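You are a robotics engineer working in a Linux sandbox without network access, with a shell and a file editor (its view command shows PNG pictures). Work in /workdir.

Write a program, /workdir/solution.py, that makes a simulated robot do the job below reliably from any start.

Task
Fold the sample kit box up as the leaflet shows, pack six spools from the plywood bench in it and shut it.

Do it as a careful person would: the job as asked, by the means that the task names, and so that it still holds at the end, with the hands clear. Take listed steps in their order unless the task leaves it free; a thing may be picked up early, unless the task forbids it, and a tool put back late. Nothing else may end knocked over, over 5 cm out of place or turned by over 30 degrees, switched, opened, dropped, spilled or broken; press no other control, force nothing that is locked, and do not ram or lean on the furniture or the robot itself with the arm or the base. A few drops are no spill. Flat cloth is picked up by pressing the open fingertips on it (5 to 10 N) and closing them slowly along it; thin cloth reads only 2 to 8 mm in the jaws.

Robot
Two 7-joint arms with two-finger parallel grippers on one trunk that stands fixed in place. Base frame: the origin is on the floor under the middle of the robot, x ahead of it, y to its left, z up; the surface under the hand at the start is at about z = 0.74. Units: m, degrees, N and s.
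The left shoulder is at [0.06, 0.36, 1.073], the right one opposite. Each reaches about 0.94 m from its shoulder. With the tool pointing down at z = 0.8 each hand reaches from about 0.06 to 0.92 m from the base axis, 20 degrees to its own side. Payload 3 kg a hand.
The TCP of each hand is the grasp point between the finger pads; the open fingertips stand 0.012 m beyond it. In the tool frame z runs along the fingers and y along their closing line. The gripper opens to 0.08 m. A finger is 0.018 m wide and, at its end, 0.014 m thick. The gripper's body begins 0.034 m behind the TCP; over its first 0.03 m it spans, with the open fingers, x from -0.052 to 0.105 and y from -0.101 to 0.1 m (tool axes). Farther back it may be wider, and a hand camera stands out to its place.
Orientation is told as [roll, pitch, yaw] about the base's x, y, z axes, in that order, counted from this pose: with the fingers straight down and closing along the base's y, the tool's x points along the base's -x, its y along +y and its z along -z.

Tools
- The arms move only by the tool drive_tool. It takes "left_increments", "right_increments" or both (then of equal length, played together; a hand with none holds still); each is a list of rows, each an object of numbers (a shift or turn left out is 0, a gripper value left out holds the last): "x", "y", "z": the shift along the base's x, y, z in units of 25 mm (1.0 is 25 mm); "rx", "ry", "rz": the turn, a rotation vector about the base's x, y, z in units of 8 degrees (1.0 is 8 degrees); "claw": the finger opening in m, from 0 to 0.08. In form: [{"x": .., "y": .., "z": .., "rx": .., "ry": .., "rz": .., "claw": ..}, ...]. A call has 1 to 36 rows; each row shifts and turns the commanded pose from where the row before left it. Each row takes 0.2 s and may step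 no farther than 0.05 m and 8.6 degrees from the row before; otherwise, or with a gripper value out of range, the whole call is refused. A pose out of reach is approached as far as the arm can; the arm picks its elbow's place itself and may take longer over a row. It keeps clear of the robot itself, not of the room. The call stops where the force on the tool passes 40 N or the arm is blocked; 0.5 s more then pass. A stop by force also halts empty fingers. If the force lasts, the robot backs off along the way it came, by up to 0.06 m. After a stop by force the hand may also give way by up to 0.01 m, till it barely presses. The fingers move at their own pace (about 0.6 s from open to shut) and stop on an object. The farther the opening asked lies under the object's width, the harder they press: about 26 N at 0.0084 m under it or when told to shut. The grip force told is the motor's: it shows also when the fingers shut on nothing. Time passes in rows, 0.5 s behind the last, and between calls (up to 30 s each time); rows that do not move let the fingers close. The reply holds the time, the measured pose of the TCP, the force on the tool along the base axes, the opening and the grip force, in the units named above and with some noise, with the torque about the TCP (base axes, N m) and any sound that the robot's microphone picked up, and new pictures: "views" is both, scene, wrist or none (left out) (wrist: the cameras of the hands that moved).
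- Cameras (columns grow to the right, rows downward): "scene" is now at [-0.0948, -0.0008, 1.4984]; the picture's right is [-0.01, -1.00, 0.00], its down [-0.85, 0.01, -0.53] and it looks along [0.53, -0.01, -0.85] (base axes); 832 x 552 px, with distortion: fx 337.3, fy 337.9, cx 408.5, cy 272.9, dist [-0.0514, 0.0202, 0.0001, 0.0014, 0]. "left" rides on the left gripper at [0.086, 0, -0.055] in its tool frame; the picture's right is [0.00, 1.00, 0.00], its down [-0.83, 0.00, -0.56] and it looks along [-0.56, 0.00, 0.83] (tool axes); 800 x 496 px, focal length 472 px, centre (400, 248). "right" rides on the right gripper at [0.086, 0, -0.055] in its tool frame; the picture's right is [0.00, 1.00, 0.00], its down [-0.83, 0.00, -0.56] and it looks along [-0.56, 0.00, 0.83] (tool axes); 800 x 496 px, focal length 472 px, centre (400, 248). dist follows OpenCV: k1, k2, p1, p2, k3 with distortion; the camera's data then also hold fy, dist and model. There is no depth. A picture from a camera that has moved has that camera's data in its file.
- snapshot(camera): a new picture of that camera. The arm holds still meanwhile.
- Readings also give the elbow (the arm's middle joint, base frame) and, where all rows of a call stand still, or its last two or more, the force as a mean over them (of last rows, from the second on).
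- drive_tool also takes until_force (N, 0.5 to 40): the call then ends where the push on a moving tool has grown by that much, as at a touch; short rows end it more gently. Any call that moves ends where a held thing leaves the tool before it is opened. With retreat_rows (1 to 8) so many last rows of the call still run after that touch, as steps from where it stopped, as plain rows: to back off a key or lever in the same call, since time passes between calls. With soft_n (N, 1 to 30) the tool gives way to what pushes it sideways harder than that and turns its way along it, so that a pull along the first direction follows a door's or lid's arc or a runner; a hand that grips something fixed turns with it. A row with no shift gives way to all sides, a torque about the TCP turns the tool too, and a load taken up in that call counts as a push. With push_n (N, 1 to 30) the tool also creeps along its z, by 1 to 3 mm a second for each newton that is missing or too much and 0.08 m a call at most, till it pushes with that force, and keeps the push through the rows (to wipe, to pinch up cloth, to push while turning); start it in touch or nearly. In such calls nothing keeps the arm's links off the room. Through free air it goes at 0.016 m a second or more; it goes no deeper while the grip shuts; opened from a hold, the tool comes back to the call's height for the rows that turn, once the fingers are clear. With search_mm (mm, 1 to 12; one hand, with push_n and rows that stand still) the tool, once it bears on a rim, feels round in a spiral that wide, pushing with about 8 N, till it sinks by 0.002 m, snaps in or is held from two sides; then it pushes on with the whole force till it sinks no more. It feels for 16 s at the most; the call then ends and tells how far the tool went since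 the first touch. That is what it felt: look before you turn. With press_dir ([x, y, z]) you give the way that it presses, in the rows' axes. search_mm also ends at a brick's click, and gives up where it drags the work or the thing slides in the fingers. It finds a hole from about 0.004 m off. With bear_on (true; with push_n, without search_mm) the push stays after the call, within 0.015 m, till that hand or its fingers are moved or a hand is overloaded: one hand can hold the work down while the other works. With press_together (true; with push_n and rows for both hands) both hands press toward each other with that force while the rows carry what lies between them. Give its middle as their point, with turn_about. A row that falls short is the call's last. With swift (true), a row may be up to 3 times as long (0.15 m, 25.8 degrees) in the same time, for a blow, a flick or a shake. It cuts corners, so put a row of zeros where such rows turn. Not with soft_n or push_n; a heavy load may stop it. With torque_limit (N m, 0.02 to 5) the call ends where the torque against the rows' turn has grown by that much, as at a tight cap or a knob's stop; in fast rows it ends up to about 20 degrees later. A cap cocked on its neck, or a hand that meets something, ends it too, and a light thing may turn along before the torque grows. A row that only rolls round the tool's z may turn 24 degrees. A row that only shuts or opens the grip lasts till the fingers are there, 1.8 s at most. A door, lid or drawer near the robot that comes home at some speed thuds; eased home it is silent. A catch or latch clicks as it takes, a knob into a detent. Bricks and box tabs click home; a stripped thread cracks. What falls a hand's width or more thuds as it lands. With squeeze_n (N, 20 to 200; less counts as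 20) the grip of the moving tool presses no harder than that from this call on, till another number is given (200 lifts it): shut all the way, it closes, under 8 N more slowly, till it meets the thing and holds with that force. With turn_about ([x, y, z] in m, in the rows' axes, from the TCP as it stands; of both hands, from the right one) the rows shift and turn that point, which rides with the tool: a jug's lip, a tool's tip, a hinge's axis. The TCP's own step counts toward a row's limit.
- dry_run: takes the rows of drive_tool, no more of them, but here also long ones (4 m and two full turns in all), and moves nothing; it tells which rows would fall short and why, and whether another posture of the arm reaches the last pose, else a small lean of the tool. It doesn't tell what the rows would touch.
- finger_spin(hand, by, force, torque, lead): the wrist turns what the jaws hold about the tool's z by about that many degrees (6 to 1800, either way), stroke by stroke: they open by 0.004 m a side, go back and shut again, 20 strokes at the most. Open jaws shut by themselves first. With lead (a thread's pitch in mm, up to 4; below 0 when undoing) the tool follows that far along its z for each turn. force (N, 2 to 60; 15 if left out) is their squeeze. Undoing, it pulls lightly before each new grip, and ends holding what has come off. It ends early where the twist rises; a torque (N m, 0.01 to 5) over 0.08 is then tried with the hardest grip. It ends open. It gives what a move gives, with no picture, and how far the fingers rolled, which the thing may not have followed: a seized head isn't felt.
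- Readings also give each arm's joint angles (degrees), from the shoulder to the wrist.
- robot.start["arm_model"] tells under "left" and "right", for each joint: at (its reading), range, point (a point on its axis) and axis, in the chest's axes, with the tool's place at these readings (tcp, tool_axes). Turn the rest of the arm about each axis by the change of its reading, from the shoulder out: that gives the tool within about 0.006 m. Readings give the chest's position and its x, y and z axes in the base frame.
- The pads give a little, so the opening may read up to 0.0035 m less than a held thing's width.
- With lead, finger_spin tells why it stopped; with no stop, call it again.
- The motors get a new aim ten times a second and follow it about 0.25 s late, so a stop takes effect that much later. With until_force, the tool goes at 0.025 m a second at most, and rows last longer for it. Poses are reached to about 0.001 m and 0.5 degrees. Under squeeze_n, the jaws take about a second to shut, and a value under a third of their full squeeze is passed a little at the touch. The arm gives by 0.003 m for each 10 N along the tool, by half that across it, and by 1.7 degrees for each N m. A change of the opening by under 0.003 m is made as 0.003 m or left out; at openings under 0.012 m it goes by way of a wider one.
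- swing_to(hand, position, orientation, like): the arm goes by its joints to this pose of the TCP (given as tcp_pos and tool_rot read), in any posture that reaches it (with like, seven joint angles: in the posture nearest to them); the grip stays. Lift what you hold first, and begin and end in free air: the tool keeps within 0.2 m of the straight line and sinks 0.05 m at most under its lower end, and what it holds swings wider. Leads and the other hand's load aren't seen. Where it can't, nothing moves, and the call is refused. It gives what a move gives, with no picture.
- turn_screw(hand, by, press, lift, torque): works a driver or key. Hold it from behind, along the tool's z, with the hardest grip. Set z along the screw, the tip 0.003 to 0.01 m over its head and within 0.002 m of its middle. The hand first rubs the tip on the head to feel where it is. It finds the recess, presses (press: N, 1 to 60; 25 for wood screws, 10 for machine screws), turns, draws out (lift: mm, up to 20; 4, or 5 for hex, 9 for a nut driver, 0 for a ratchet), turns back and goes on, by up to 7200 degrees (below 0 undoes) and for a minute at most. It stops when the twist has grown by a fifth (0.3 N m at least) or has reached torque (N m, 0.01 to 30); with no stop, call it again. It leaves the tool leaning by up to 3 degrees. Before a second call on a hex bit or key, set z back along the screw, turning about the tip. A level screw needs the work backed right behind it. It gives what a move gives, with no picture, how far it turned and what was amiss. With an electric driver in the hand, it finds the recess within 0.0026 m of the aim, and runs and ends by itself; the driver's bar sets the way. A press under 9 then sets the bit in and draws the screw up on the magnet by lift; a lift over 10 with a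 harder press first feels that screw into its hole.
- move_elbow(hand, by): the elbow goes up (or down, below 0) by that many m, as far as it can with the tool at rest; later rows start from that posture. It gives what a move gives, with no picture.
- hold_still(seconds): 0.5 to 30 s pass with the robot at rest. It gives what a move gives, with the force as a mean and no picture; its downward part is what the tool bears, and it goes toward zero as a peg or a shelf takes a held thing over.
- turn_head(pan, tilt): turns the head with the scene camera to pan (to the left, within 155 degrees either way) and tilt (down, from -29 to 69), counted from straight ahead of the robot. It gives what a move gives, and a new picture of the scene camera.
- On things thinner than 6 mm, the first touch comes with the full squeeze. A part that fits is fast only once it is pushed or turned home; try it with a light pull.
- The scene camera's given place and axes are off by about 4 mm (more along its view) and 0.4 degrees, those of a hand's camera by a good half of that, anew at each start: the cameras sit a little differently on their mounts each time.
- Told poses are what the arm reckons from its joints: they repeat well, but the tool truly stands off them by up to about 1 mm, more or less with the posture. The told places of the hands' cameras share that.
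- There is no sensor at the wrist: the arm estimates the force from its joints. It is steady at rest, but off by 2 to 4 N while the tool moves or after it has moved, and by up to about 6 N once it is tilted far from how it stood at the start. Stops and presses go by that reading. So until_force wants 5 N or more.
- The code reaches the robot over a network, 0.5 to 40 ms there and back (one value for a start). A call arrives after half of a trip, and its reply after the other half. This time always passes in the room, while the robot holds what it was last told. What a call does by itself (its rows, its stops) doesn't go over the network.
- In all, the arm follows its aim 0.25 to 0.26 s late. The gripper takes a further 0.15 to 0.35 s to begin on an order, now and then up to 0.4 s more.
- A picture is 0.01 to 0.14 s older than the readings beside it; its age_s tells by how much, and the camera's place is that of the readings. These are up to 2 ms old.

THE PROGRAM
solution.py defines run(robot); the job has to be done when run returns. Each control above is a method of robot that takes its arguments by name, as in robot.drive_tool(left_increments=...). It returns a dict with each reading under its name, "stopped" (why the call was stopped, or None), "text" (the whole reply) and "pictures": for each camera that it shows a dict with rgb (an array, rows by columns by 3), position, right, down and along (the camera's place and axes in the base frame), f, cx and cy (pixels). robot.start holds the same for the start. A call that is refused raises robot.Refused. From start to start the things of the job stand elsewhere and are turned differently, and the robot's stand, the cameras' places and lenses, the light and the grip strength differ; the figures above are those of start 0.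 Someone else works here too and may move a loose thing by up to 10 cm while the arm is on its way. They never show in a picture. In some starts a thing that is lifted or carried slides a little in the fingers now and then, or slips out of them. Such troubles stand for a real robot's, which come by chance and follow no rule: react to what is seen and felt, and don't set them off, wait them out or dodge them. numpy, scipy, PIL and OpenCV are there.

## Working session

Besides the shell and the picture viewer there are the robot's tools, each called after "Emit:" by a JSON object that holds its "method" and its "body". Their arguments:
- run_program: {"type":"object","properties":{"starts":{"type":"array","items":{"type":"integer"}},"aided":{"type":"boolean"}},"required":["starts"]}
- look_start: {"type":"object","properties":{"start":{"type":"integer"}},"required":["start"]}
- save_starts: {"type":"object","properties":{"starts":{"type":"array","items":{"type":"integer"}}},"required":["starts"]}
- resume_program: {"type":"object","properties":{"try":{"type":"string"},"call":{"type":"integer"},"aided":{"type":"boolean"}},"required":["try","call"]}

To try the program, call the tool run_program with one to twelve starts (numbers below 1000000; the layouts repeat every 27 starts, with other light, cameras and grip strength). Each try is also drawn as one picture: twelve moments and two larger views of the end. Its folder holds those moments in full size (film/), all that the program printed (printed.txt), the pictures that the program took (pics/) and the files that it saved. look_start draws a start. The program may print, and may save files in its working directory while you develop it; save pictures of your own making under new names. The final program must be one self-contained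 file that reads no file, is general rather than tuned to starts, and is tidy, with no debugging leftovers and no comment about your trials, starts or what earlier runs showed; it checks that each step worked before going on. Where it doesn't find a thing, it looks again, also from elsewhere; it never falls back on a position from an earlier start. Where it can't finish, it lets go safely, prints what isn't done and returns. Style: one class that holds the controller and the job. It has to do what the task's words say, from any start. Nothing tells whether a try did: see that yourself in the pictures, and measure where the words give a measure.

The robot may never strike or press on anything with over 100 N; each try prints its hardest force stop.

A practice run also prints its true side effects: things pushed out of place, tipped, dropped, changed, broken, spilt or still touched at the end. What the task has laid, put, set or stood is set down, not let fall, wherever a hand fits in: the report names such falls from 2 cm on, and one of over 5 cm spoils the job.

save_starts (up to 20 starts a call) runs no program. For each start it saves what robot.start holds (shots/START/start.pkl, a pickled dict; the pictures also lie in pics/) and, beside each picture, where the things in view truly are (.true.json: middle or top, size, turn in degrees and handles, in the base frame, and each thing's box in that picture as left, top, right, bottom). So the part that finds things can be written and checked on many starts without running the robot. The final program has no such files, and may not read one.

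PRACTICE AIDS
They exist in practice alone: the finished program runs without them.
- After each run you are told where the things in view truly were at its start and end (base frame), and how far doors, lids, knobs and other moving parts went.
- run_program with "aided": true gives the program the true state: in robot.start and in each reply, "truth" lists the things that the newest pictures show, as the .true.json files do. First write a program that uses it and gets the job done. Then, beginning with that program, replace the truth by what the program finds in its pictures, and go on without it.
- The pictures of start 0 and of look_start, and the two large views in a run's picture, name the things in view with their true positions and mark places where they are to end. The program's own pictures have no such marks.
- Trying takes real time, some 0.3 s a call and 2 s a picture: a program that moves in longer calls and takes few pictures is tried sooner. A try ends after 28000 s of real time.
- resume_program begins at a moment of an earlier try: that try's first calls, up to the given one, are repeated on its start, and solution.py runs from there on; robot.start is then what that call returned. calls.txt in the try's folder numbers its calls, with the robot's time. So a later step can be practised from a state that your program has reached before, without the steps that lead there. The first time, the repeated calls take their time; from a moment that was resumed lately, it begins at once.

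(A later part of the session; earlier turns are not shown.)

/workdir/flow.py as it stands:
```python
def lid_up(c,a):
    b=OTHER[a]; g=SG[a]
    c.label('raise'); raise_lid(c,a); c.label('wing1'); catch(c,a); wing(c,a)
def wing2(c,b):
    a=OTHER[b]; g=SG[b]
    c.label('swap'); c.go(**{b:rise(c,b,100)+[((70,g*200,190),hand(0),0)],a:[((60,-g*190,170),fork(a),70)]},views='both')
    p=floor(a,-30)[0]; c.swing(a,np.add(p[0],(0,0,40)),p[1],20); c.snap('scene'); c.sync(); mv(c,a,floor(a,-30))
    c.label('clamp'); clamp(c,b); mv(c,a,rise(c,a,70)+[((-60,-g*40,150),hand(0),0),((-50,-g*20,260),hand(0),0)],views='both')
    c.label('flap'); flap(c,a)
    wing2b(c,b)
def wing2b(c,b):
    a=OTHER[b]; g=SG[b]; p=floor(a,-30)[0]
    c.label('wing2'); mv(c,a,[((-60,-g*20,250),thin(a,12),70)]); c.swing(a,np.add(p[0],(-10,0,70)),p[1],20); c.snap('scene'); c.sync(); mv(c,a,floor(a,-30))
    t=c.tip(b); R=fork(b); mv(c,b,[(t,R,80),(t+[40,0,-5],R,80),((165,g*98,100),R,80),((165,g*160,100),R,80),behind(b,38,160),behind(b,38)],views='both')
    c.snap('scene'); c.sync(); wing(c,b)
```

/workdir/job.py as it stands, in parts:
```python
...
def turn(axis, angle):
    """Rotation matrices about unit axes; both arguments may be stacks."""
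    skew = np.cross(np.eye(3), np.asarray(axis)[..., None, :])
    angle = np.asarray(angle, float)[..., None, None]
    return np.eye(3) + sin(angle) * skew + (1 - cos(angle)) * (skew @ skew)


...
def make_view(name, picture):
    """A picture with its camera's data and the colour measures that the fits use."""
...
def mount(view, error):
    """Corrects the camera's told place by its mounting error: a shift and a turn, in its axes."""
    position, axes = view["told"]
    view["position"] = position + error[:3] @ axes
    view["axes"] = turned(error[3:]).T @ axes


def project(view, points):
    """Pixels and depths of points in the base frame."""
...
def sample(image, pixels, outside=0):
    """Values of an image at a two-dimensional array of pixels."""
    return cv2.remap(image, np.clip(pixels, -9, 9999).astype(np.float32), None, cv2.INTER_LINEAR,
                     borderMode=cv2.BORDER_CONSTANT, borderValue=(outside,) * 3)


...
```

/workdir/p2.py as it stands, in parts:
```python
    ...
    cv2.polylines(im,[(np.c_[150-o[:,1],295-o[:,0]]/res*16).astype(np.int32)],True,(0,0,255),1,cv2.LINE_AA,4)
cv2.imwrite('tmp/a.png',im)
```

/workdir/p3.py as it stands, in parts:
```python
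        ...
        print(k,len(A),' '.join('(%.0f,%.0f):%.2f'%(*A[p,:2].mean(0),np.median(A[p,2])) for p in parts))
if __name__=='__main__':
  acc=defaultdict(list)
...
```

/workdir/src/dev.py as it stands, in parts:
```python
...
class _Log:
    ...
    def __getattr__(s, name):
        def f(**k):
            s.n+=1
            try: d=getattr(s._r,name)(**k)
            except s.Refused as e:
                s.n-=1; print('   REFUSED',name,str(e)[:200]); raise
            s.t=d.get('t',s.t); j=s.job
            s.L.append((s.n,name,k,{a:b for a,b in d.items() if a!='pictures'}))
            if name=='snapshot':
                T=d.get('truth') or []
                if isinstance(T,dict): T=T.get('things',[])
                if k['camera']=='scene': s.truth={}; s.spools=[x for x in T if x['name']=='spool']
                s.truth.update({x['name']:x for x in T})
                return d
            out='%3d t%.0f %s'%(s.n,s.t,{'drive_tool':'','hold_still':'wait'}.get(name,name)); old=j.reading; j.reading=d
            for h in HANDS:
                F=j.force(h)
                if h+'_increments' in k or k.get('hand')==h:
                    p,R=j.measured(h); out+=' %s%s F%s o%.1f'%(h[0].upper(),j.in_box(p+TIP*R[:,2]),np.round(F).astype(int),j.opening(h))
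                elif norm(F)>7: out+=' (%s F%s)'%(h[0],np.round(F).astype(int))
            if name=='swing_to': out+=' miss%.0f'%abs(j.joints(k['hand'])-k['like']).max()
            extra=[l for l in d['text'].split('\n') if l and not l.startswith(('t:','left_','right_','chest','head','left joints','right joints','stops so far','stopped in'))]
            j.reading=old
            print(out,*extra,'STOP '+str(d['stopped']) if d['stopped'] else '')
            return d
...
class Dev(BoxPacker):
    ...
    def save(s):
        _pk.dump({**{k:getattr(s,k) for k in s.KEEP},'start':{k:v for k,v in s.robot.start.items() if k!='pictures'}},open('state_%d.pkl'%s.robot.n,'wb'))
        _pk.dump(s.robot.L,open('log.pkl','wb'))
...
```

```bash
cd /workdir && sed -e 's/(the readings.*//; s/stopped in //; s/the force on the tool passed its limit//' runs/044_start0/printed.txt | sed -n 1,112p | cut -c1-170
```

```text
  fit@3 ok 572/592 [395.2 -23.5 739.8   5.8] err[ 0.2 -1.5 -0.2] t0
  4 t3  L[ 99.2 241.7 238. ] F[0 2 0] o80.0 R[  49.4 -256.8  237.6] F[-1  0  0] o80.0 
  5 t4  L[ 91.5 161.1 200. ] F[1 1 1] o80.0 R[  58.1 -176.4  199.9] F[-1  0 -1] o80.0 
  8 t7  L[ 93.7 181.5 190. ] F[1 1 1] o80.0 R[  55.4 -196.7  190.5] F[0 0 0] o80.0 
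 11 t10  L[ 91.2 161.4 181. ] F[2 2 0] o80.0 R[  57.6 -176.4  180.5] F[ 0  1 -2] o80.0 
 14 t11  L[ 99.4 241.7 238.1] F[2 1 1] o80.0 R[  49.4 -256.6  238.1] F[-1  0 -2] o80.0 
  fit@17 ok 2275/2613 [395.3 -22.7 739.6   5.9] err[ 0.3 -0.7 -0.1] t0
== folding the left side (call 17, t11)
 18 t16 swing_to L[100.5 240.4 238.4] F[1 1 0] o80.0 miss2 
 19 t17 swing_to R[  48.4 -254.3  238.1] F[-1  0 -1] o80.0 miss0 
  fold_side['left', 0, 0] merits[15]
 20 t19  L[ -0.2 158.   75.8] F[1 1 2] o0.0 R[ -0.4 -49.8  64.8] F[0 0 0] o49.9 
  fit@23 ok 366/400 [395.1 -22.1 739.6   6. ] err[ 0.1 -0.1 -0. ] t0
 24 t23  L[ -0.1 156.9   0.6] F[ 1  3 12] o0.0 R[  0.3 -49.7   4.9] F[-4 -1 26] o49.9 
 25 t24  L[ -0.3 156.4   0.7] F[2 3 5] o0.0 (r F[-4 -1 26]) 
 26 t25  L[  0.4 154.6   1.2] F[1 1 3] o0.0 STOP row 2 (left hand):  at 40 N 
folding the left side: row 2 (left hand):  at 40 N 
 27 t28  R[  0.4 -60.6  53.7] F[ 0  0 -2] o64.0 
 28 t31  L[  0.2 155.1  50. ] F[ 1  1 -1] o14.1 
 29 t33  L[100.3 239.5 238.2] F[1 1 1] o14.1 R[  48.1 -255.5  237.5] F[-1 -1  0] o64.0 
  fit@32 ok 870/934 [396.6 -27.1 739.6   6.3] err[ 0.6 -0.1  0.3] t0 ls=-0(-0)[107/111] lfe=0(0)[51/55] lbe=0(0)[73/74]
 33 t34  L[100.1 241.  237.9] F[1 2 0] o14.1 R[  45.2 -254.   237.6] F[-1  0  0] o64.0 
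  fold_side['left', 0, 1] merits[15]
 34 t38  L[ -0.4 158.5  74.4] F[1 1 2] o0.0 R[ -0.4 -50.3  64.5] F[-2  1 -1] o49.9 
  fit@37 ok 366/393 [395.8 -26.7 739.6   6.3] err[-0.2  0.3  0.3] t0
 38 t42  L[ -0.8 156.7   0.8] F[-1  2 12] o0.0 R[ -0.3 -50.    4.8] F[-7 -2 28] o49.9 
 39 t43  L[ -0.8 155.9   0.7] F[1 3 5] o0.0 (r F[-7 -2 27]) 
 40 t44  L[ -0.4 153.2   0.9] F[0 1 1] o0.3 STOP row 2 (left hand):  at 40 N 
folding the left side: row 2 (left hand):  at 40 N 
 41 t46  R[  0.7 -60.6  53.1] F[ 0  0 -1] o64.0 
 42 t50  L[ -1.1 153.3  50. ] F[ 1  2 -1] o14.1 
 43 t52  L[100.  239.5 238.2] F[2 1 0] o14.1 R[  46.6 -254.5  237.1] F[ 0  0 -2] o64.0 
  fit@46 ok 870/937 [397.8 -32.5 739.6   6.6] err[ 0.8 -0.5 -0.4] t0 ls=-1(-0)[107/111] lfe=-0(0)[52/55] lbe=0(0)[73/74]
  spools 6 err[1.3 1.  1.7 0.5 1.  3.2] true 6 tilts [0, 0, 0, 0, 0, 0]
 47 t53  L[100.1 239.5 238.1] F[2 3 0] o14.1 R[  43.4 -254.2  237.4] F[ 0  0 -1] o64.0 
 48 t54 swing_to L[100.3 240.1 238.2] F[1 1 0] o14.1 miss2 
  fold_side['left', 0, 2] merits[15]
 49 t56  L[  0.8 158.4  75.5] F[0 1 0] o0.0 R[  0.5 -49.9  63.4] F[0 0 0] o49.9 
  fit@52 ok 351/391 [397.  -32.1 739.6   6.6] err[-0.  -0.1 -0.4] t0
 53 t61  L[ -0.7 156.8   0.7] F[-4  2 11] o0.0 R[  1.1 -49.1   4.9] F[-7 -2 31] o49.6 
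 54 t62  L[ -0.  155.7   0.8] F[-2  3  5] o0.0 (r F[-7 -1 30]) 
 55 t63  L[ -0.1 151.2   0.9] F[-1  4  5] o0.0 (r F[-7 -1 31]) 
 56 t63  L[ -0.9 150.3   0.9] F[-1  6  4] o0.0 (r F[-7 -1 31]) 
 57 t64  L[ -1.  150.1   0.9] F[ 0 12  6] o0.0 (r F[-7 -2 31]) 
 58 t68  L[ -0.7 141.4  25.7] F[ 0 14  2] o0.0 (r F[-7 -2 31]) 
 59 t69  L[ -0.5 153.4   2.6] F[2 0 1] o0.0 (r F[-6 -1 29]) 
  fit@62 ok 166/182 [397.9 -32.4 739.6   6.6] err[-0.1 -0.4  0.6] t0 ls=15(14)[14/15]
 63 t75  L[ 0.6 80.5 17.2] F[ 3  9 15] o0.0 (r F[-5 -2 30]) 
 64 t86 wait (l F[ 3  6 12]) (r F[-4 -2 30]) 
 65 t88  L[ -0.3 150.6  80. ] F[1 0 0] o0.0 (r F[-5 -2 30]) 
 66 t89  R[  1.6 -49.2  78.7] F[ 0  0 -2] o49.9 
 67 t91  L[100.2 240.  237.6] F[0 1 0] o0.0 R[  43.4 -254.4  237.5] F[0 0 0] o49.9 
  fit@70 ok 839/917 [398.6 -32.9 739.6   6.6] err[ 0.6 -0.9  0.6] t0 ls=87(87)[113/117] lfe=39(-13)[6/14] lbe=-14(-13)[69/73]
== folding the right side (call 70, t91)
 71 t95 swing_to L[ 99.9 237.5 238. ] F[2 2 1] o0.0 miss2 
 72 t98 swing_to R[  42.4 -256.7  238.5] F[-1 -1  0] o49.9 miss1 
  fold_side['right', 0, 0] merits[15]
 73 t100  L[-0.4 49.4 64.6] F[3 2 1] o49.6 R[  -0.1 -158.7   74.9] F[ 1  0 -1] o0.0 
  fit@76 ok 400/443 [397.6 -32.5 739.6   6.6] err[-0.4 -0.5  0.6] t0 !lfe=39(-13)
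 77 t105  L[-0.5 49.7  5. ] F[-3  6 30] o49.6 R[   0.2 -156.9    0.6] F[0 0 5] o0.0 
 78 t105  (l F[-3  6 30]) R[  -0.2 -155.8    0.9] F[ 0  0 -1] o0.0 
 79 t106  (l F[-3  6 30]) R[  -0.3 -152.     0.6] F[ 0 -1  2] o0.0 
 80 t107  (l F[-3  6 30]) R[  -0.6 -150.1    1. ] F[ 0 -1  0] o0.0 
 81 t108  (l F[-3  6 30]) R[  -0.4 -149.7    1. ] F[-1 -8  1] o0.0 
 82 t112  (l F[-2  7 30]) R[   0.5 -140.9   26.5] F[-2 -9  2] o0.0 
 83 t113  (l F[-3  6 32]) R[  -0.6 -152.2    2.6] F[0 1 0] o0.0 
  fit@86 ok 206/252 [398.9 -33.  739.6   6.8] err[-0.1 -1.  -0.2] t0 !lfe=39(-13) rs=19(15)[21/35]
 87 t118  (l F[-2  6 30]) R[  1.  -79.4  17.9] F[-1 -5 14] o0.0 
 88 t129 wait (l F[-1  6 30]) (r F[ 0 -2 10]) 
 89 t131  (l F[-1  6 30]) R[  -0.3 -150.5   80.7] F[-1  0 -2] o0.0 
 90 t133  L[-0.9 50.1 79.6] F[3 1 0] o49.6 
 91 t134  L[ 99.9 237.1 238.5] F[1 0 1] o49.6 R[  41.3 -256.3  237.5] F[0 0 0] o0.0 
  fit@94 ok 959/1050 [399.  -32.1 739.6   6.6] err[ 0.  -0.1 -0.4] t0 !lfe=39(-13) rs=87(87)[113/117] rfe=-13(-13)[44/50] rbe=-13(-13)[69/74]
== folding the left ears (call 94, t134)
 95 t139 swing_to L[ 99.  240.2 237.5] F[1 1 1] o49.6 miss2 
 96 t142 swing_to R[  41.6 -253.8  238.7] F[-1  0  1] o0.0 miss2 
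  fold_ears['left', ['back', 'front'], 'lid', 0, 0] merits[25]
 97 t144  L[107.4 110.3  75. ] F[1 2 2] o43.5 R[168.7 -79.4  65.5] F[-1  1 -2] o49.6 
  fit@100 ok 501/544 [399.1 -32.1 739.6   6.6] err[ 0.1 -0.1 -0.4] t0
101 t147  R[169.8 -80.2   4.8] F[-8 -2 18] o49.9 
102 t150  L[107.7  94.5  26.3] F[2 3 1] o2.6 (r F[-8 -2 17]) 
103 t154  L[33.8 73.7 26.5] F[ 3 -4  1] o2.6 (r F[-6 -1 17]) 
104 t159 wait (r F[-6 -1 17]) 
105 t162  L[60.6 54.8 69.9] F[1 1 0] o16.3 (r F[-6 -1 16]) 
106 t166  L[-103.6   65.9   25.9] F[0 1 1] o0.0 (r F[-6 -1 17]) 
folding the left ears: the left front ear is not in the grip
107 t169  L[-103.4   65.8   75.7] F[ 2  0 -1] o14.1 (r F[-5 -1 16]) 
108 t172  R[169.9 -91.1  45.4] F[ 0  0 -2] o64.0 
109 t174  L[ 98.8 239.4 238.1] F[0 0 0] o14.1 R[  40.4 -255.6  229.9] F[0 0 1] o64.0 
  fit@112 ok 1052/1153 [396.2 -31.8 739.6   6.6] err[ 0.2  0.2 -0.4] t0 lfe=38(-13)[6/33] lbe=87(86)[48/53]
  fold_ears['left', ['front'], 'lid', 0, 1] merits[25]
113 t177  L[-103.3   65.2   75.6] F[1 2 0] o44.2 R[168.7 -81.3  56.9] F[0 0 0] o49.9 
  fit@116 ok 367/430 [395.7 -31.8 739.6   6.6] err[-0.3  0.2 -0.4] t0 !lfe=38(-13)
117 t179  R[170.4 -82.1   5.3] F[-2  0  2] o49.9 STOP row 6 (right hand):  at 40 N 
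folding the left ears: row 6 (right hand):  at 40 N 
118 t182  L[-102.6   65.6  125.4] F[0 1 0] o57.9 
119 t184  R[170.3 -92.9  53.7] F[0 0 0] o64.0 
120 t186  L[102.4 239.8 237.8] F[0 1 0] o57.9 R[  44.8 -254.3  237.6] F[ 1 -1  0] o64.0 
  fit@123 ok 1048/1177 [396.3 -31.6 739.6   6.6] err[-0.7  0.4 -0.4] t0 lfe=37(-13)[7/58] lbe=87(86)[46/53]
  spools 6 err[1.6 0.8 0.5 3.  1.6 1.6] true 6 tilts [0, 0, 0, 0, 0, 0]
  fold_ears['left', ['front'], 'lid', 0, 2] merits[25]
124 t190  L[-104.4   67.6   74.9] F[0 1 0] o44.2 R[170.3 -79.4  63.7] F[-1  0  0] o49.9 
  fit@127 ok 377/439 [396.  -31.6 739.6   6.7] err[-1.   0.4 -0.3] t0 !lfe=37(-13)
128 t193  R[170.3 -79.6   5.1] F[-8 -2 22] o50.2 
129 t196  L[-104.9   66.5   26.2] F[1 1 0] o0.0 (r F[-7 -1 22]) 
folding the left ears: the left front ear is not in the grip
130 t199  L[-104.5   67.    75.6] F[ 1  2 -1] o14.1 (r F[-7 -2 22]) 
131 t202  R[170.1 -89.9  44.7] F[-1  0  0] o64.0 
132 t203  L[102.1 239.6 237.7] F[0 2 0] o14.1 R[  44.7 -255.6  228.5] F[0 1 1] o64.0 
  fit@135 ok 1058/1144 [394.5 -31.6 739.6   6.5] err[-0.5  0.4  0.5] t0 lfe=59(-13)[2/16] lbe=87(86)[46/52]
136 t206 swing_to L[102.8 239.8 237.8] F[1 0 0] o14.1 miss2 
  fold_ears['left', ['front'], 'lid', 0, 3] merits[25]
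```

```bash
cd /workdir && cat > lg.sh <<'E'
# sh lg.sh RUN from-pattern lines
f=runs/$1/log.txt; [ -f $f ] || f=runs/$1/printed.txt
sed -e 's/(the readings.*//; s/stopped in //; s/the force on the tool passed its limit//; s/\[ */[/g; s/  */ /g' $f | awk -v p="$2" -v n="${3:-40}" 'index($0,p)&&!on{on=1} on&&n-->0' | cut -c1-${4:-190}
E
sh lg.sh 044_start3 "== rolling" 42; grep -n "def side" -A32 steps.py | cut -c1-220
```

```text
== rolling the front in (call 110, t194)
111 t197 swing_to L[1.3 250. 239. ] F[-2 -1 0] o50.4 miss4 
112 t198 swing_to R[-6.5 -250.3 237.9] F[-2 -1 -1] o16.4 miss0 
 roll_front['right', 0, 0] merits[17]
113 t200 L[49.8 8.4 67.5] F[-4 -1 1] o30.4 R[-182.4 -50.1 79.9] F[0 -1 -2] o0.0 
 fit@116 ok 235/266 [494.9 29.5 738.8 1.4] err[-1.1 0.5 0.4] t0
117 t203 L[50.4 8. 8.4] F[-3 0 4] o30.4 R[-183.3 -50.4 1.5] F[0 -1 -2] o0.3 STOP row 11 (right hand): at 40 N 
rolling the front in: row 11 (right hand): at 40 N 
118 t205 L[73.9 8.4 52.3] F[-3 -1 0] o44.2 
119 t208 R[-183.4 -50.7 51.7] F[0 -1 -1] o14.0 
120 t210 L[1. 249.5 239.6] F[-2 -2 0] o44.2 R[-5.6 -250.8 238.6] F[-1 -1 -2] o14.0 
 fit@123 ok 808/861 [496.9 37.3 738.8 2.5] err[-1.1 0.3 0.5] t0 FW=-4(?)[65/66] TOP=8(?)[4/4] IN=-1(?)[119/125]
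124 t212 L[5.7 249.9 239.8] F[-2 -2 1] o44.2 R[-10.8 -250.7 238. ] F[0 -2 -2] o14.0 
 roll_front['right', 0, 1] merits[17]
125 t214 L[50.4 9. 67.4] F[-3 -1 1] o30.4 R[-182.8 -50.2 79.9] F[-1 -2 -2] o0.0 
 fit@128 ok 222/268 [497.2 37.4 738.8 2.3] err[-0.8 0.4 0.3] t0 !TOP=8(-0)
129 t219 L[50.6 8.3 8. ] F[-9 5 28] o30.2 R[-183.8 -50.2 1.6] F[-1 -5 10] o0.0 
130 t220 (l F[-9 4 27]) R[-183.7 -50.2 1.6] F[-2 -4 1] o0.0 
131 t221 (l F[-8 4 27]) R[-178.4 -50.7 1.4] F[-2 -3 0] o0.0 
132 t221 (l F[-8 3 27]) R[-177.6 -50. 1.6] F[-4 -3 1] o0.0 
133 t222 (l F[-7 3 26]) R[-177.3 -50. 1.7] F[-9 -4 2] o0.0 
134 t223 (l F[-7 3 26]) R[-177.2 -49.9 1.7] F[-9 -4 2] o0.0 
135 t224 (l F[-6 3 26]) R[-176.6 -50.5 1.6] F[-11 -5 2] o0.0 
136 t230 (l F[-3 1 25]) R[-122.7 -50. 83. ] F[-5 -2 0] o0.0 
137 t232 (l F[-4 1 25]) R[-180.3 -50.5 22.9] F[-1 -2 -1] o0.0 
 fit@140 ok 110/175 [499.5 40.2 738.8 2.7] err[-0.5 0.2 -0.3] t0 FW=23(23)[12/12] TOP=5(0)[0/0] IN=-4(0)[43/46]
141 t239 (l F[-2 -1 23]) R[-62.6 -49.9 51.8] F[-5 -3 7] o39.0 
142 t243 (l F[-2 0 24]) R[-61.4 -50.8 13.5] F[2 -2 0] o28.6 
143 t244 (l F[0 0 23]) R[-66. -50.2 14. ] F[-12 -5 4] o9.1 
144 t246 (l F[-1 0 24]) R[-66.2 -50.2 14. ] F[5 -2 6] o9.1 
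145 t250 (l F[-2 1 25]) R[-68.6 -50.3 69.4] F[-1 -1 -2] o24.2 
146 t253 (l F[-1 0 23]) R[-60.4 -44.6 48.8] F[2 -5 28] o0.0 
147 t254 (l F[-1 0 24]) R[-60.5 -44.5 89.5] F[-2 -3 -3] o0.0 
148 t256 L[52.6 4.6 91.2] F[-2 -1 0] o30.4 
149 t258 L[5.2 246.4 239.7] F[-4 -2 1] o30.4 R[-14. -249.9 237.7] F[0 -2 -2] o0.0 
 fit@152 ok 885/946 [500.4 39.8 738.8 2.7] err[-0.6 -0.2 -0.3] t0 FW=53(?)[63/72] TOP=35(43)[112/113] IN=68(62)[62/69]
153 t261 L[7.3 249.7 240.1] F[-3 -1 1] o30.4 R[-12.7 -247.6 237.9] F[-1 -1 -2] o0.0 
154 t262 swing_to R[-11.7 -250.1 237.9] F[-1 -1 -2] o0.0 miss1 
 roll_front['right', 0, 2] merits[17]
155 t265 L[50.8 8.8 68.3] F[-2 -2 1] o30.4 R[-182.3 -51. 79.3] F[-2 -1 -2] o0.0 
 fit@158 ok 210/248 [500.9 39.6 738.8 2.6] err[-0.1 -0.4 -0.4] t0 !TOP=35(43) !IN=68(62)
159 t269 L[51.2 8. 8. ] F[-11 5 28] o30.2 R[-181. -50.2 21.8] F[0 -1 -2] o0.0 
33:def side(c,h,u0=0):
34-    g=SG[h]; o=OTHER[h]; R=hand(0)
35-    e,z0=edge(c,h,(u0,g*137.4),-g*Y,R,{o:press(o,0,-g*50)}); e=abs(e[1]); print('edge',e,z0)
36-    def P(a,r,Rr,off=1.35,dz=0): return (at(corner(Rr,-g*Y),(u0,g*(e-43.4+r*cd(a)+off*sd(a)),z0+1.35+r*sd(a)-off*cd(a)+dz),Rr),Rr,0)
37-    mv(c,h,[P(a,39.9,R,0.65) for a in range(3,40,3)],step=0.004,views='wrist')
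38-    if c.ang(h[0]+'s')<25: raise Abort
39-    mv(c,h,[P(24,45,R),P(12,46,R),P(3,46,R)],step=0.01)
40-    path=[P(a,42.4,R,dz=-np.interp(a,(12,50,80),(7,5,9))) for a in range(12,81,6)]
41-    def W(a): return P(a,33,hand(0,-g*np.interp(a,(80,120),(0,18))))
42-    def now():
43-        t=c.tip(h)+c.B.T@c.pose(h)[1]@corner(W(150)[1],-g*Y); return np.degrees(np.arctan2(t[2]-z0-1.35,g*t[1]-e+43.4))+2.3
44-    mv(c,h,path+[W(a) for a in (90,100,110,120,128,133,138,143,148,152,155)],step=0.007); print('angle',now())
45-    c.wait(4); print('angle',now()); c.wait(6); print('angle',now()); c.snap(h)
46-    mv(c,h,[W(135),W(120),W(100),((u0,g*135,40),R,0),((u0,g*150,75),R,0)],step=0.02)
47-def ear(c,h,d,end=148):
48-    g=SG[h]; r=40 if d>0 else 45; z=26
49-    def P(a,claw,dv=0,dz=0):
50-        return (np.array([d*(68.3+r*cd(a)),g*(94+dv-r*sd(a)),z+dz]),hand(-g*(a if d>0 else 180-a)),claw)
51-    mv(c,h,[P(0,44,16,40),P(0,44,16),P(0,30,10),P(0,14,4),P(0,0,2),P(0,0,1),P(0,0,0)],turn=8.5)
52-    mv(c,h,[P(a,0) for a in np.linspace(0,end,19)[1:]],turn=8.5,views='wrist'); c.wait(4)
53-    mv(c,h,[P(a,0) for a in np.linspace(end,100,8)[1:]]+[P(100,16)]*3+[P(100,16,0,40)],turn=8.5,views='wrist')
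54-def chain(a,b,b2,r,off=1.35):
55-    p=np.array([-71.5,1.35])
56-    for L,t in ((43.2,a),(6.5,a+b),(r,a+b+b2)): p=p+L*np.array([-cd(t),sd(t)])
57-    return p+off*np.array([-sd(t),-cd(t)])
58-def E(a,b,out=0,low=11): return chain(a,b,b,41.5+out)-[0,low]
59-def front(c,h):
60-    g=SG[h]; o=OTHER[h]; R=hand(-90*g); v=g*50; H=hand(0,28,Y); G=40
61-    c.swing(o,(50,-g*8,110),H,60); c.swing(h,(-145,g*70,110),R,30)
62-    e,z0=edge(c,h,(-163,v),X,R,{o:[((50,-g*8,z+2),H,30,st) for z,st in ((60,30),(9,20),(3,1.5),(-6,2))]}); du=e[0]+163.2; print('edge',e,z0)
63-    def Q(p,gap=0): return (np.array([p[0]+du-14-gap/2,v,p[1]+z0]),R,gap)
64-    mv(c,h,[Q(chain(a,min(a*0.7,12),min(a*0.6,11),np.interp(a,(0,25),(38.3,40)),0.65)) for a in list(np.arange(1,15,1.5))+list(range(16,57,3))],step=0.007,hold=3,views='both')
65-    if c.ang('FW')<30: raise Abort
```

```bash
cd /workdir && grep -n "def front" -A42 steps.py | cut -c1-240; sh lg.sh 044_start3 "== folding the left side" 9;  sh lg.sh 044_start3 "== folding the right side" 12
```

```text
59:def front(c,h):
60-    g=SG[h]; o=OTHER[h]; R=hand(-90*g); v=g*50; H=hand(0,28,Y); G=40
61-    c.swing(o,(50,-g*8,110),H,60); c.swing(h,(-145,g*70,110),R,30)
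62-    e,z0=edge(c,h,(-163,v),X,R,{o:[((50,-g*8,z+2),H,30,st) for z,st in ((60,30),(9,20),(3,1.5),(-6,2))]}); du=e[0]+163.2; print('edge',e,z0)
63-    def Q(p,gap=0): return (np.array([p[0]+du-14-gap/2,v,p[1]+z0]),R,gap)
64-    mv(c,h,[Q(chain(a,min(a*0.7,12),min(a*0.6,11),np.interp(a,(0,25),(38.3,40)),0.65)) for a in list(np.arange(1,15,1.5))+list(range(16,57,3))],step=0.007,hold=3,views='both')
65-    if c.ang('FW')<30: raise Abort
66-    p=chain(55,12,11,40,0.65); R=thin(h,12)
67-    mv(c,h,[Q(p+[-8,2]),Q(p+[-24,0]),Q(E(19,0,9)+[0,30]),Q(E(19,0,9))],step=0.02,views='both')
68-    mv(c,h,[Q(E(a,b,-1),min(G,max(0,2*(a-40)))) for a,b in ((19,2),(22,4),(26,7),(32,9),(38,10),(44,10),(50,10),(56,10),(62,10),(68,11))]+[Q(chain(a,b,10,32),G) for a,b in ((74,12),(80,13),(86,14),(90,17))],step=0.007,views='both')
69-    mv(c,h,[Q(chain(90,b,14,r),G) for b,r in ((24,32),(32,33),(40,34))],step=0.007,views='both')
70-    mv(c,h,[Q(chain(90,b,14,r),G) for b,r in ((50,35),(60,36),(68,37),(76,38))],step=0.007,views='both')
71-    def S(f,r,clear):
72-        p=chain(90,90,f,r); u0=-72.85-clear
73-        return (np.array([(p[0]+u0)/2+du,v,p[1]+z0]),R,p[0]-u0)
74-    mv(c,h,[S(0,27,3),S(10,28,3),S(20,29,2)],step=0.003,views='both')
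75-    mv(c,h,[S(30,30,1),S(40,30,0),S(50,30,0)],step=0.003,views='both')
76-    mv(c,h,[S(58,30,0),S(66,30,0),S(74,30,0),S(82,30,0)],step=0.002,views='both')
77-    p=S(90,30,0)[0]
78-    mv(c,h,[(p,R,0)],hold=5,views='both'); c.wait(2)
79-    mv(c,h,[(p,R,24)],hold=4); mv(c,h,[(p+[0,0,60],R,24)],views='both')
80-    mv(c,o,rise(c,o),views='both')
81-def back(h): return hand(-90*SG[h],-12,Y)
82-def walls(c,snap):
83-    side(c,'right')
84-    c.go(right=[((0,-150,75),thin('right'),50)],left=rise(c,'left')); c.go(left=[((0,160,75),hand(0),0)]); snap()
85-    side(c,'left'); c.go(right=rise(c,'right')+[((-115,-78,70),back('right'),0)]); snap(); c.go(right=press('right',-115,-78,8,back('right'),0))
86-    ear(c,'left',1); c.go(left=[((30,120,66),hand(-110),30)]); ear(c,'left',-1)
87-    c.go(right=rise(c,'right')+[((-60,-160,70),thin('right'),30),((60,-160,70),hand(0),30)],left=[((0,90,70),thin('left'),50)]); snap(); c.go(left=press('left',170,80,7))
88-    ear(c,'right',1); ear(c,'right',-1); c.go(left=rise(c,'left'),right=[((-100,-100,75),hand(90),0)]); snap()
== folding the left side (call 17, t9)
 18 t14 swing_to L[9.1 248.7 238.2] F[-2 -1 1] o80.1 miss3 
 19 t15 swing_to R[-5. -249.1 239.1] F[-1 -1 -3] o80.1 miss1 
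 fold_side['left', 0, 0] merits[14]
 20 t17 L[-0.4 158.5 74.4] F[-2 1 0] o0.0 R[0.3 -50. 64.8] F[-2 -2 -3] o49.9 
 fit@23 ok 350/380 [492.5 29.6 738.8 1.5] err[-0.5 -0.4 -0.5] t0
 24 t21 L[-0.3 156.5 1.3] F[-1 1 10] o0.0 R[0.6 -49.9 5.9] F[-8 -5 23] o49.9 
 25 t22 L[-0.4 156.2 1.3] F[0 2 5] o0.0 (r F[-8 -5 23]) 
 26 t23 L[-1. 151.3 1.6] F[-2 -1 4] o0.0 (r F[-8 -5 23]) 
== folding the right side (call 43, t54)
 44 t57 swing_to L[6.8 247.9 238.6] F[-1 -1 0] o0.0 miss0 
 45 t60 swing_to R[-6.5 -249.7 237.8] F[-1 -2 -2] o49.9 miss3 
 fold_side['right', 0, 0] merits[14]
 46 t61 L[-0.1 49.8 65. ] F[-1 -1 0] o49.9 R[-0.1 -157.9 74.4] F[-1 -2 -2] o0.0 
 fit@49 ok 346/381 [493.8 29.2 738.8 1.5] err[-0.2 0.2 -0.5] t0
 50 t66 L[0.6 50.2 5.5] F[-7 3 28] o49.9 R[0.3 -157. 1.7] F[-2 -3 9] o0.0 
 51 t67 (l F[-7 3 28]) R[0.1 -156.7 1.7] F[0 -4 2] o0.0 
 52 t68 (l F[-7 3 29]) R[-0.7 -151.5 1.5] F[-1 -2 1] o0.0 
 53 t68 (l F[-7 3 28]) R[-0.3 -150.2 1.5] F[-2 -3 2] o0.0 
 54 t69 (l F[-7 3 28]) R[-0.4 -150.1 1.5] F[0 -6 3] o0.0 
 55 t70 (l F[-7 3 28]) R[-0.3 -149.9 1.5] F[-2 -11 4] o0.0 
```

```bash
cd /workdir && sed -n 1,32p steps.py | cut -c1-240; grep -n "def front" -A30 lid.py flow.py | head -5; cat runs/027_start0/printed.txt | cut -c1-200 | tail -32; cat runs/028_start0/printed.txt | cut -c1-200 | head -24
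```

```text
def hand(yaw,lean=0,axis=X): return rot(axis,lean)@rpy(0,0,yaw)
OTHER={'left':'right','right':'left'}; SG={'left':1,'right':-1}
def sd(a): return np.sin(np.radians(a))
def cd(a): return np.cos(np.radians(a))
def at(off,p,R):
    "tip centre such that the tool-frame offset (mm from the tip centre) lies at p"
    return np.array(p,float)-R@np.array(off,float)
def corner(R,d,gap=0):
    "offset of the square finger edge that faces direction d"
    return (0,np.sign(R[:,1]@d)*(14+gap/2),0)
def mv(c,h,path,**k): return c.go(**{h:path},**k)
def thin(h,lean=10): return hand(-90*SG[h],-SG[h]*lean)
def press(h,u,v,depth=9,R=None,claw=50):
    if R is None: R=thin(h,12)
    return [((u,v,65),R,claw),((u,v,9),R,claw,20),((u,v,3),R,claw,1.5),((u,v,4-depth),R,claw,2)]
def rise(c,h,z=70):
    R=c.B.T@c.cmd[h][1]; t=c.tip(h)
    return [((t[0],t[1],t[2]+2),R),((t[0],t[1],z),R)]
def edge(c,h,p,d,R,also={},force=5.5):
    "p: point of the card's edge, d: inward direction. Leaves the finger bearing on it; returns the edge found and the table's height"
    p=np.array([p[0],p[1],0.]); o=p-d*19
    c.go(**{h:[(o+Z*65,R,0),(o+Z*8,R,0,20),(o+Z*2,R,0,1.5),(o-Z*2,R,0,0.8)]},**also)
    z0=c.tip(h)[2]; z=z0-0.5
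    mv(c,h,[(o+d+Z*z,R,0)])
    F0=c.force(h)@d; s=-14
    for i in range(7):
        mv(c,h,[(p+d*s+Z*z,R,0,2)])
        F=F0-c.force(h)@d
        if F>force: break
        s+=min((force+2.5-F)/3.3,2)
    else: raise Abort
    return p+d*((c.tip(h)-p)@d+14),z-0.5
t190.9 l tip[50.4  5.1  7.3] F[-2.9  5.5 33.3] o30.1 39 cam/l7
t192.3 r tip[-61.8 -49.2  12.5] F[2.2 1.9 1.8] o28.2 40 cam/l7
    BOX [0.402, -0.024, 0.741] -85.0 t0, FW=89.3, IN=57.0, TOP=97.5, lbe=84.3, ls=90.8, rbe=85.4, rfe=89.5, rs=90.2
t193.6 r tip[-62.4 -50.   11.9] F[-5.3 -1.1  2.4] o19.8 42 cam/l7
    BOX [0.402, -0.024, 0.741] -85.0 t0, FW=90.3, TOP=82.3, lbe=84.3, ls=90.8, rbe=85.4, rfe=89.8, rs=90.1
t195.6 r tip[-68.1 -50.1  11.8] F[ 0.9 -0.4 10.3] o9.0 45 cam/l7
    BOX [0.402, -0.024, 0.741] -85.0 t0, FW=89.9, TOP=71.6, lbe=84.3, ls=90.8, rbe=85.4, rfe=89.6, rs=89.3
t197.3 r tip[-68.1 -50.   11.8] F[9.1 2.7 9. ] o9.0 45 cam/l7
    BOX [0.402, -0.024, 0.741] -85.0 t0, FW=89.9, TOP=71.8, lbe=84.3, ls=90.8, rbe=85.4, rfe=89.6, rs=89.3
t198.8 r tip[-68.6 -49.9   8.3] F[ 0.2  0.7 -0.3] o24.0 45 cam/l7
t199.7 r tip[-68.8 -49.8  68.3] F[-1.2  1.1 -2. ] o24.0 54 l7/hand
    BOX [0.402, -0.024, 0.741] -85.0 t0, FW=89.5, IN=101.6, TOP=77.3, lbe=84.4, ls=90.8, rbe=85.4, rfe=89.6, rs=89.3
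t201.1 l tip[50.9  5.  68.5] F[1.  2.4 1.5] o30.4 44 cam/l7
t202.6 r tip[ -60.7 -150.6  148.8] F[-0.8  0.2 -1.4] o0.0 115 l7/hand
    BOX [0.402, -0.024, 0.742] -85.0 t0, FW=89.5, IN=101.3, TOP=77.5, lbe=84.3, ls=90.7, rbe=85.4, rs=89.3
t204.7 l tip[  0.1 150.3 129.8] F[1.5 0.7 1. ] o30.4 168 hand/l7
   like [-64.  20.  94. 153. -38.  34.  68.] got [-64.5, 19.6, 93.8, 153.6, -37.1, 33.4, 66.8]
t206.4 r tip[-63.3 -44.7  51.8] F[-1.6  1.1  0.2] o0.0 59 hand/l7
    BOX [0.402, -0.024, 0.742] -85.0 t0, FW=89.5, IN=101.3, TOP=77.5, lbe=84.3, ls=90.7, rbe=85.4, rfe=89.5, rs=89.3
t207.5 r tip[-63.6 -44.7  47.2] F[-1.1 -0.6  1.8] o0.0 heard: click, click 59 hand/l7
    BOX [0.402, -0.024, 0.741] -85.0 t0, FW=89.4, IN=98.3, TOP=80.6, lbe=84.3, ls=90.7, rbe=85.4, rfe=89.5, rs=89.3
t208.5 r tip[-63.1 -44.6  46.8] F[-2.1 -1.9  8.4] o0.0 58 hand/l7
    BOX [0.402, -0.024, 0.741] -85.0 t0, FW=90.1, IN=98.3, TOP=80.6, lbe=84.3, ls=90.7, rbe=85.4, rfe=89.6, rs=89.3
t209.4 r tip[-62.6 -44.6  46.1] F[-2.  -3.5 16.8] o0.0 58 hand/l7
    BOX [0.402, -0.024, 0.741] -85.0 t0, FW=90.6, IN=92.3, TOP=86.7, lbe=84.3, ls=90.7, rbe=85.4, rfe=90.0, rs=89.3
t210.3 r tip[-62.4 -44.6  45.6] F[-3.5 -5.3 24. ] o0.0 58 hand/l7
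    BOX [0.402, -0.023, 0.741] -85.0 t0, FW=90.6, IN=88.3, TOP=90.8, lbe=84.3, ls=90.7, rbe=85.4, rfe=90.1, rs=89.3
t211.4 r tip[-61.3 -44.5 100.4] F[-1.2 -0.1 -1.3] o0.0 59 hand/l7
    BOX [0.402, -0.024, 0.741] -85.0 t0, FW=89.3, IN=88.3, TOP=90.7, lbe=84.3, ls=90.7, rbe=85.4, rfe=89.5, rs=89.3
t215.4 r tip[ 149.6 -159.6  120.4] F[-1.7  0.2 -0.7] o0.0 188 hand/plate
   like [-30.  26.  50. 128. -33.  39.  38.] got [-31.1, 27.0, 51.0, 127.6, -33.6, 39.7, 38.7]
t219.5 l tip[-18.   20.    3.8] F[-1.5  8.  26.4] o50.2 r tip[ 205.2 -106.9    2.9] F[-1.4  0.1  2.6] o0.0 95 l7/plate
t221.4 r tip[ 204.7 -143.     1.9] F[-0.7  1.6 -0.3] o0.0 119 l7/plate
t222.5 r tip[ 204.6 -137.2    1.2] F[-1.3  0.9 -1.2] o0.0 114 l7/plate
t223.2 r tip[ 205.5 -136.5    1.5] F[ 1.1 -2.  -0.9] o0.0 114 l7/plate
t223.9 r tip[ 205.6 -136.3    1.5] F[-2.4 -4.4  1.7] o0.0 113 l7/plate
t224.7 r tip[ 205.6 -136.3    1.5] F[-0.4 -6.2  1.5] o0.0 114 l7/plate
edge 122.30000000000001 -0.30000000000000027
t226.7 r tip[ 203.4 -133.1   23.8] F[-0.2  0.  -1.3] o0.0 110 l7/plate
```

```bash
cd /workdir && tail -32 runs/027_start0/solution.py | cut -c1-240; tail -22 runs/028_start0/solution.py | cut -c1-240; ls runs/044_start3/pics | sed -n 1,200p | grep png | tr '\n' ' '
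```

```text
    mv(c,h,[S(0,27,3),S(10,28,3),S(20,29,2)],step=0.003,views='both')
    mv(c,h,[S(30,30,1),S(40,30,0),S(50,30,0)],step=0.003,views='both')
    mv(c,h,[S(58,30,0),S(66,30,0),S(74,30,0),S(82,30,0)],step=0.002,views='both')
    p=S(90,30,0)[0]
    mv(c,h,[(p,R,0)],hold=5,views='both'); c.wait(2)
    mv(c,h,[(p,R,24)],hold=4); mv(c,h,[(p+[0,0,60],R,24)],views='both')
    mv(c,o,rise(c,o),views='both')
def back(h): return hand(-90*SG[h],-12,Y)
def walls(c,snap):
    side(c,'right')
    c.go(right=[((0,-150,75),thin('right'),50)],left=rise(c,'left')); c.go(left=[((0,160,75),hand(0),0)]); snap()
    side(c,'left'); c.go(right=rise(c,'right')+[((-115,-78,70),back('right'),0)]); snap(); c.go(right=press('right',-115,-78,8,back('right'),0))
    ear(c,'left',1); c.go(left=[((30,120,66),hand(-110),30)]); ear(c,'left',-1)
    c.go(right=rise(c,'right')+[((-60,-160,70),thin('right'),30),((60,-160,70),hand(0),30)],left=[((0,90,70),thin('left'),50)]); snap(); c.go(left=press('left',170,80,7))
    ear(c,'right',1); ear(c,'right',-1); c.go(left=rise(c,'left'),right=[((-100,-100,75),hand(90),0)]); snap()
def run(robot):
    c=C(robot); h='right'; o='left'
    try:
        c.sync(); R=thin(h,10); v=-50; du=0; z0=0
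        def S(f,r,clear,squeeze=0):
            p=chain(90,90,f,r); u0=-73.5-clear
            return (np.array([(p[0]+u0)/2+du,v,p[1]+z0]),R,max(0,p[0]-u0-squeeze))
        mv(c,o,[((49,7,-4),hand(0,28,Y),30,3)])
        mv(c,h,[S(60,37,3),S(66,37,3)],step=0.003,views='wrist')
        p=S(66,37,0)[0]
        mv(c,h,[(p,R,0)],hold=3,views='wrist',may_stop=True)
        p=S(90,36,0)[0]
        mv(c,h,[(p,R,0)],step=0.002,hold=3,views='wrist',may_stop=True)
        mv(c,h,[(p+[-3,0,0],R,0)],step=0.001,hold=3,views='wrist',may_stop=True)
        mv(c,h,[(p,R,24)],hold=4); mv(c,h,[(p+[0,0,60],R,24)],views='wrist')
        mv(c,o,rise(c,o)); c.go(right=[((-60,-150,150),hand(90),0)],views='both')
    except Abort: print('abort')
    mv(c,a,[A(t) for t in (121,127,133,139,145)],step=0.01,views='both')
    mv(c,b,[B(35,f0,out=30),B(35,f0,out=6)]);mv(c,b,[B(35,f) for f in (f0,65,75,85,95,104)],step=0.005,views='both')
    E_=(31,27,23,19,16,13.5)
    c.go(**{a:[A(180-e) for e in E_],b:[B(e,105) for e in E_]},step=0.005,views='both')
    p=B(13.5,105)[0]
    mv(c,b,[(p+[-15,0,3],RB,30),(p+[-15,0,50],RB,30)],views='both')
    mv(c,a,[A(174),A(180,-2)],step=0.003,views='both')
    mv(c,b,[((-48,vb,90),RB,30),((-48,vb,62),RB,30),((-48,vb,45),RB,30,3)],views='both')
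    c.wait(3)
    c.go(**{a:rise(c,a,120),b:rise(c,b,120)},views='both'); c.wait(3); c.snap('scene')
def run(robot):
    c=C(robot); h='right'; o='left'
    try:
        c.sync()
        c.swing('left',(0,150,130),hand(0),20)
        R=thin(h,0)
        mv(c,h,[((-64,-45,80),R,0),((-64,-45,52),R,0)],views='wrist')
        for z in (46,43,40,37): mv(c,h,[((-64,-45,z),R,0,2)],views='wrist')
        mv(c,h,rise(c,h,100),views='both')
        c.swing('right',(150,-160,120),hand(0),20); c.sync()
        raise_lid(c,'right')
    except Abort: print('abort')
000_left.png 000_right.png 000_scene.png 001_scene.png 002_left.png 003_right.png 006_left.png 007_right.png 010_left.png 011_right.png 013_left.png 014_right.png 016_scene.png 017_left.png 018_right.png 023_scene.png 024_left.png 025_right.png 036_scene.png 037_left.png 038_right.png 047_scene.png 048_left.png 049_right.png 055_scene.png 056_left.png 057_right.png 068_scene.png 069_left.png 070_right.png 079_scene.png 080_left.png 081_right.png 086_scene.png 087_left.png 088_right.png 104_scene.png 105_left.png 106_right.png 112_scene.png 113_left.png 114_right.png 129_scene.png 130_left.png 131_right.png 136_scene.png 137_left.png 138_right.png 143_scene.png 144_left.png 145_right.png 148_scene.png 149_left.png 150_right.png 161_scene.png 162_left.png 163_right.png 175_scene.png 176_left.png 177_right.png 181_scene.png 182_left.png 183_right.png 191_scene.png 192_left.png 193_right.png 197_scene.png 198_left.png 199_right.png 207_scene.png 208_left.png 209_right.png 
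```

```bash
cd /workdir && cat lib.py | head -40; cat > ov.py <<'E'
"python3 ov.py RUN PIC x y heading u0 u1 v0 v1 z [scale] -> ortho view in box frame (u up, v left)"
import sys,json
from job import *
from PIL import Image
def load(run,pic):
    d=json.load(open('runs/%s/pics/%s.json'%(run,pic))); d['rgb']=np.array(Image.open('runs/%s/pics/%s.png'%(run,pic)).convert('RGB')); return d
if __name__=='__main__':
    run,pic=sys.argv[1:3]; x,y,hd,u0,u1,v0,v1,z=map(float,sys.argv[3:11]); k=float(sys.argv[11]) if len(sys.argv)>11 else 6
    d=load(run,pic); v=make_view(pic[4:],d); mount(v,np.zeros(6))
    us=np.arange(u1,u0,-1/k); vs=np.arange(v1,v0,-1/k); G=np.stack([*np.meshgrid(us,vs,indexing='ij'),np.full((len(us),len(vs)),z)],-1)@turn(Z,hd).T+(x,y,740)
    im=sample(d['rgb'],project(v,G)[0])
    for u in np.arange(np.ceil(u0/5)*5,u1,5): r=int((u1-u)*k); cv2.line(im,(0,r),(12,r),(255,255,0)); cv2.putText(im,'%d'%u,(14,r+4),0,0.35,(255,255,0))
    Image.fromarray(im).save('tmp/a.png')
E
python3 - <<'E'
import json; print(json.load(open('/workdir/runs/044_start3/pics/025_right.json')).keys())
E
python3 ov.py 044_start3 025_right 492.5 29.6 1.5 -90 -45 -90 90 1.5 5
```

```text
import cv2,numpy as np,json
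def load(p):
    c=json.load(open(p+'.json')); c['rgb']=cv2.imread(p+'.png')[:,:,::-1].copy()
    for k in ('position','right','down','along'): c[k]=np.array(c[k])
    return c
def project(c,P):
    d=np.asarray(P,float)-c['position']
    z=d@c['along']; x=d@c['right']/z; y=d@c['down']/z
    if 'dist' in c:
        k1,k2,p1,p2,k3=c['dist']; r2=x*x+y*y; g=1+k1*r2+k2*r2*r2+k3*r2**3
        x,y=x*g+2*p1*x*y+p2*(r2+2*x*x), y*g+p1*(r2+2*y*y)+2*p2*x*y
    return np.stack([c['f']*x+c['cx'],c.get('fy',c['f'])*y+c['cy']],-1)
def ortho(c,o,yaw,ur,vr,z,res):
    # u ahead (picture up), v left (picture left)
    u=np.arange(ur[1],ur[0],-res); v=np.arange(vr[1],vr[0],-res)
    V,U=np.meshgrid(v,u); a=np.radians(yaw)
    P=np.stack([o[0]+U*np.cos(a)-V*np.sin(a),o[1]+U*np.sin(a)+V*np.cos(a),np.full_like(U,z)],-1)
    q=project(c,P).astype(np.float32)
    return cv2.remap(c['rgb'],q[...,0],q[...,1],cv2.INTER_CUBIC)
dict_keys(['position', 'right', 'down', 'along', 'f', 'cx', 'cy', 'age_s'])
```

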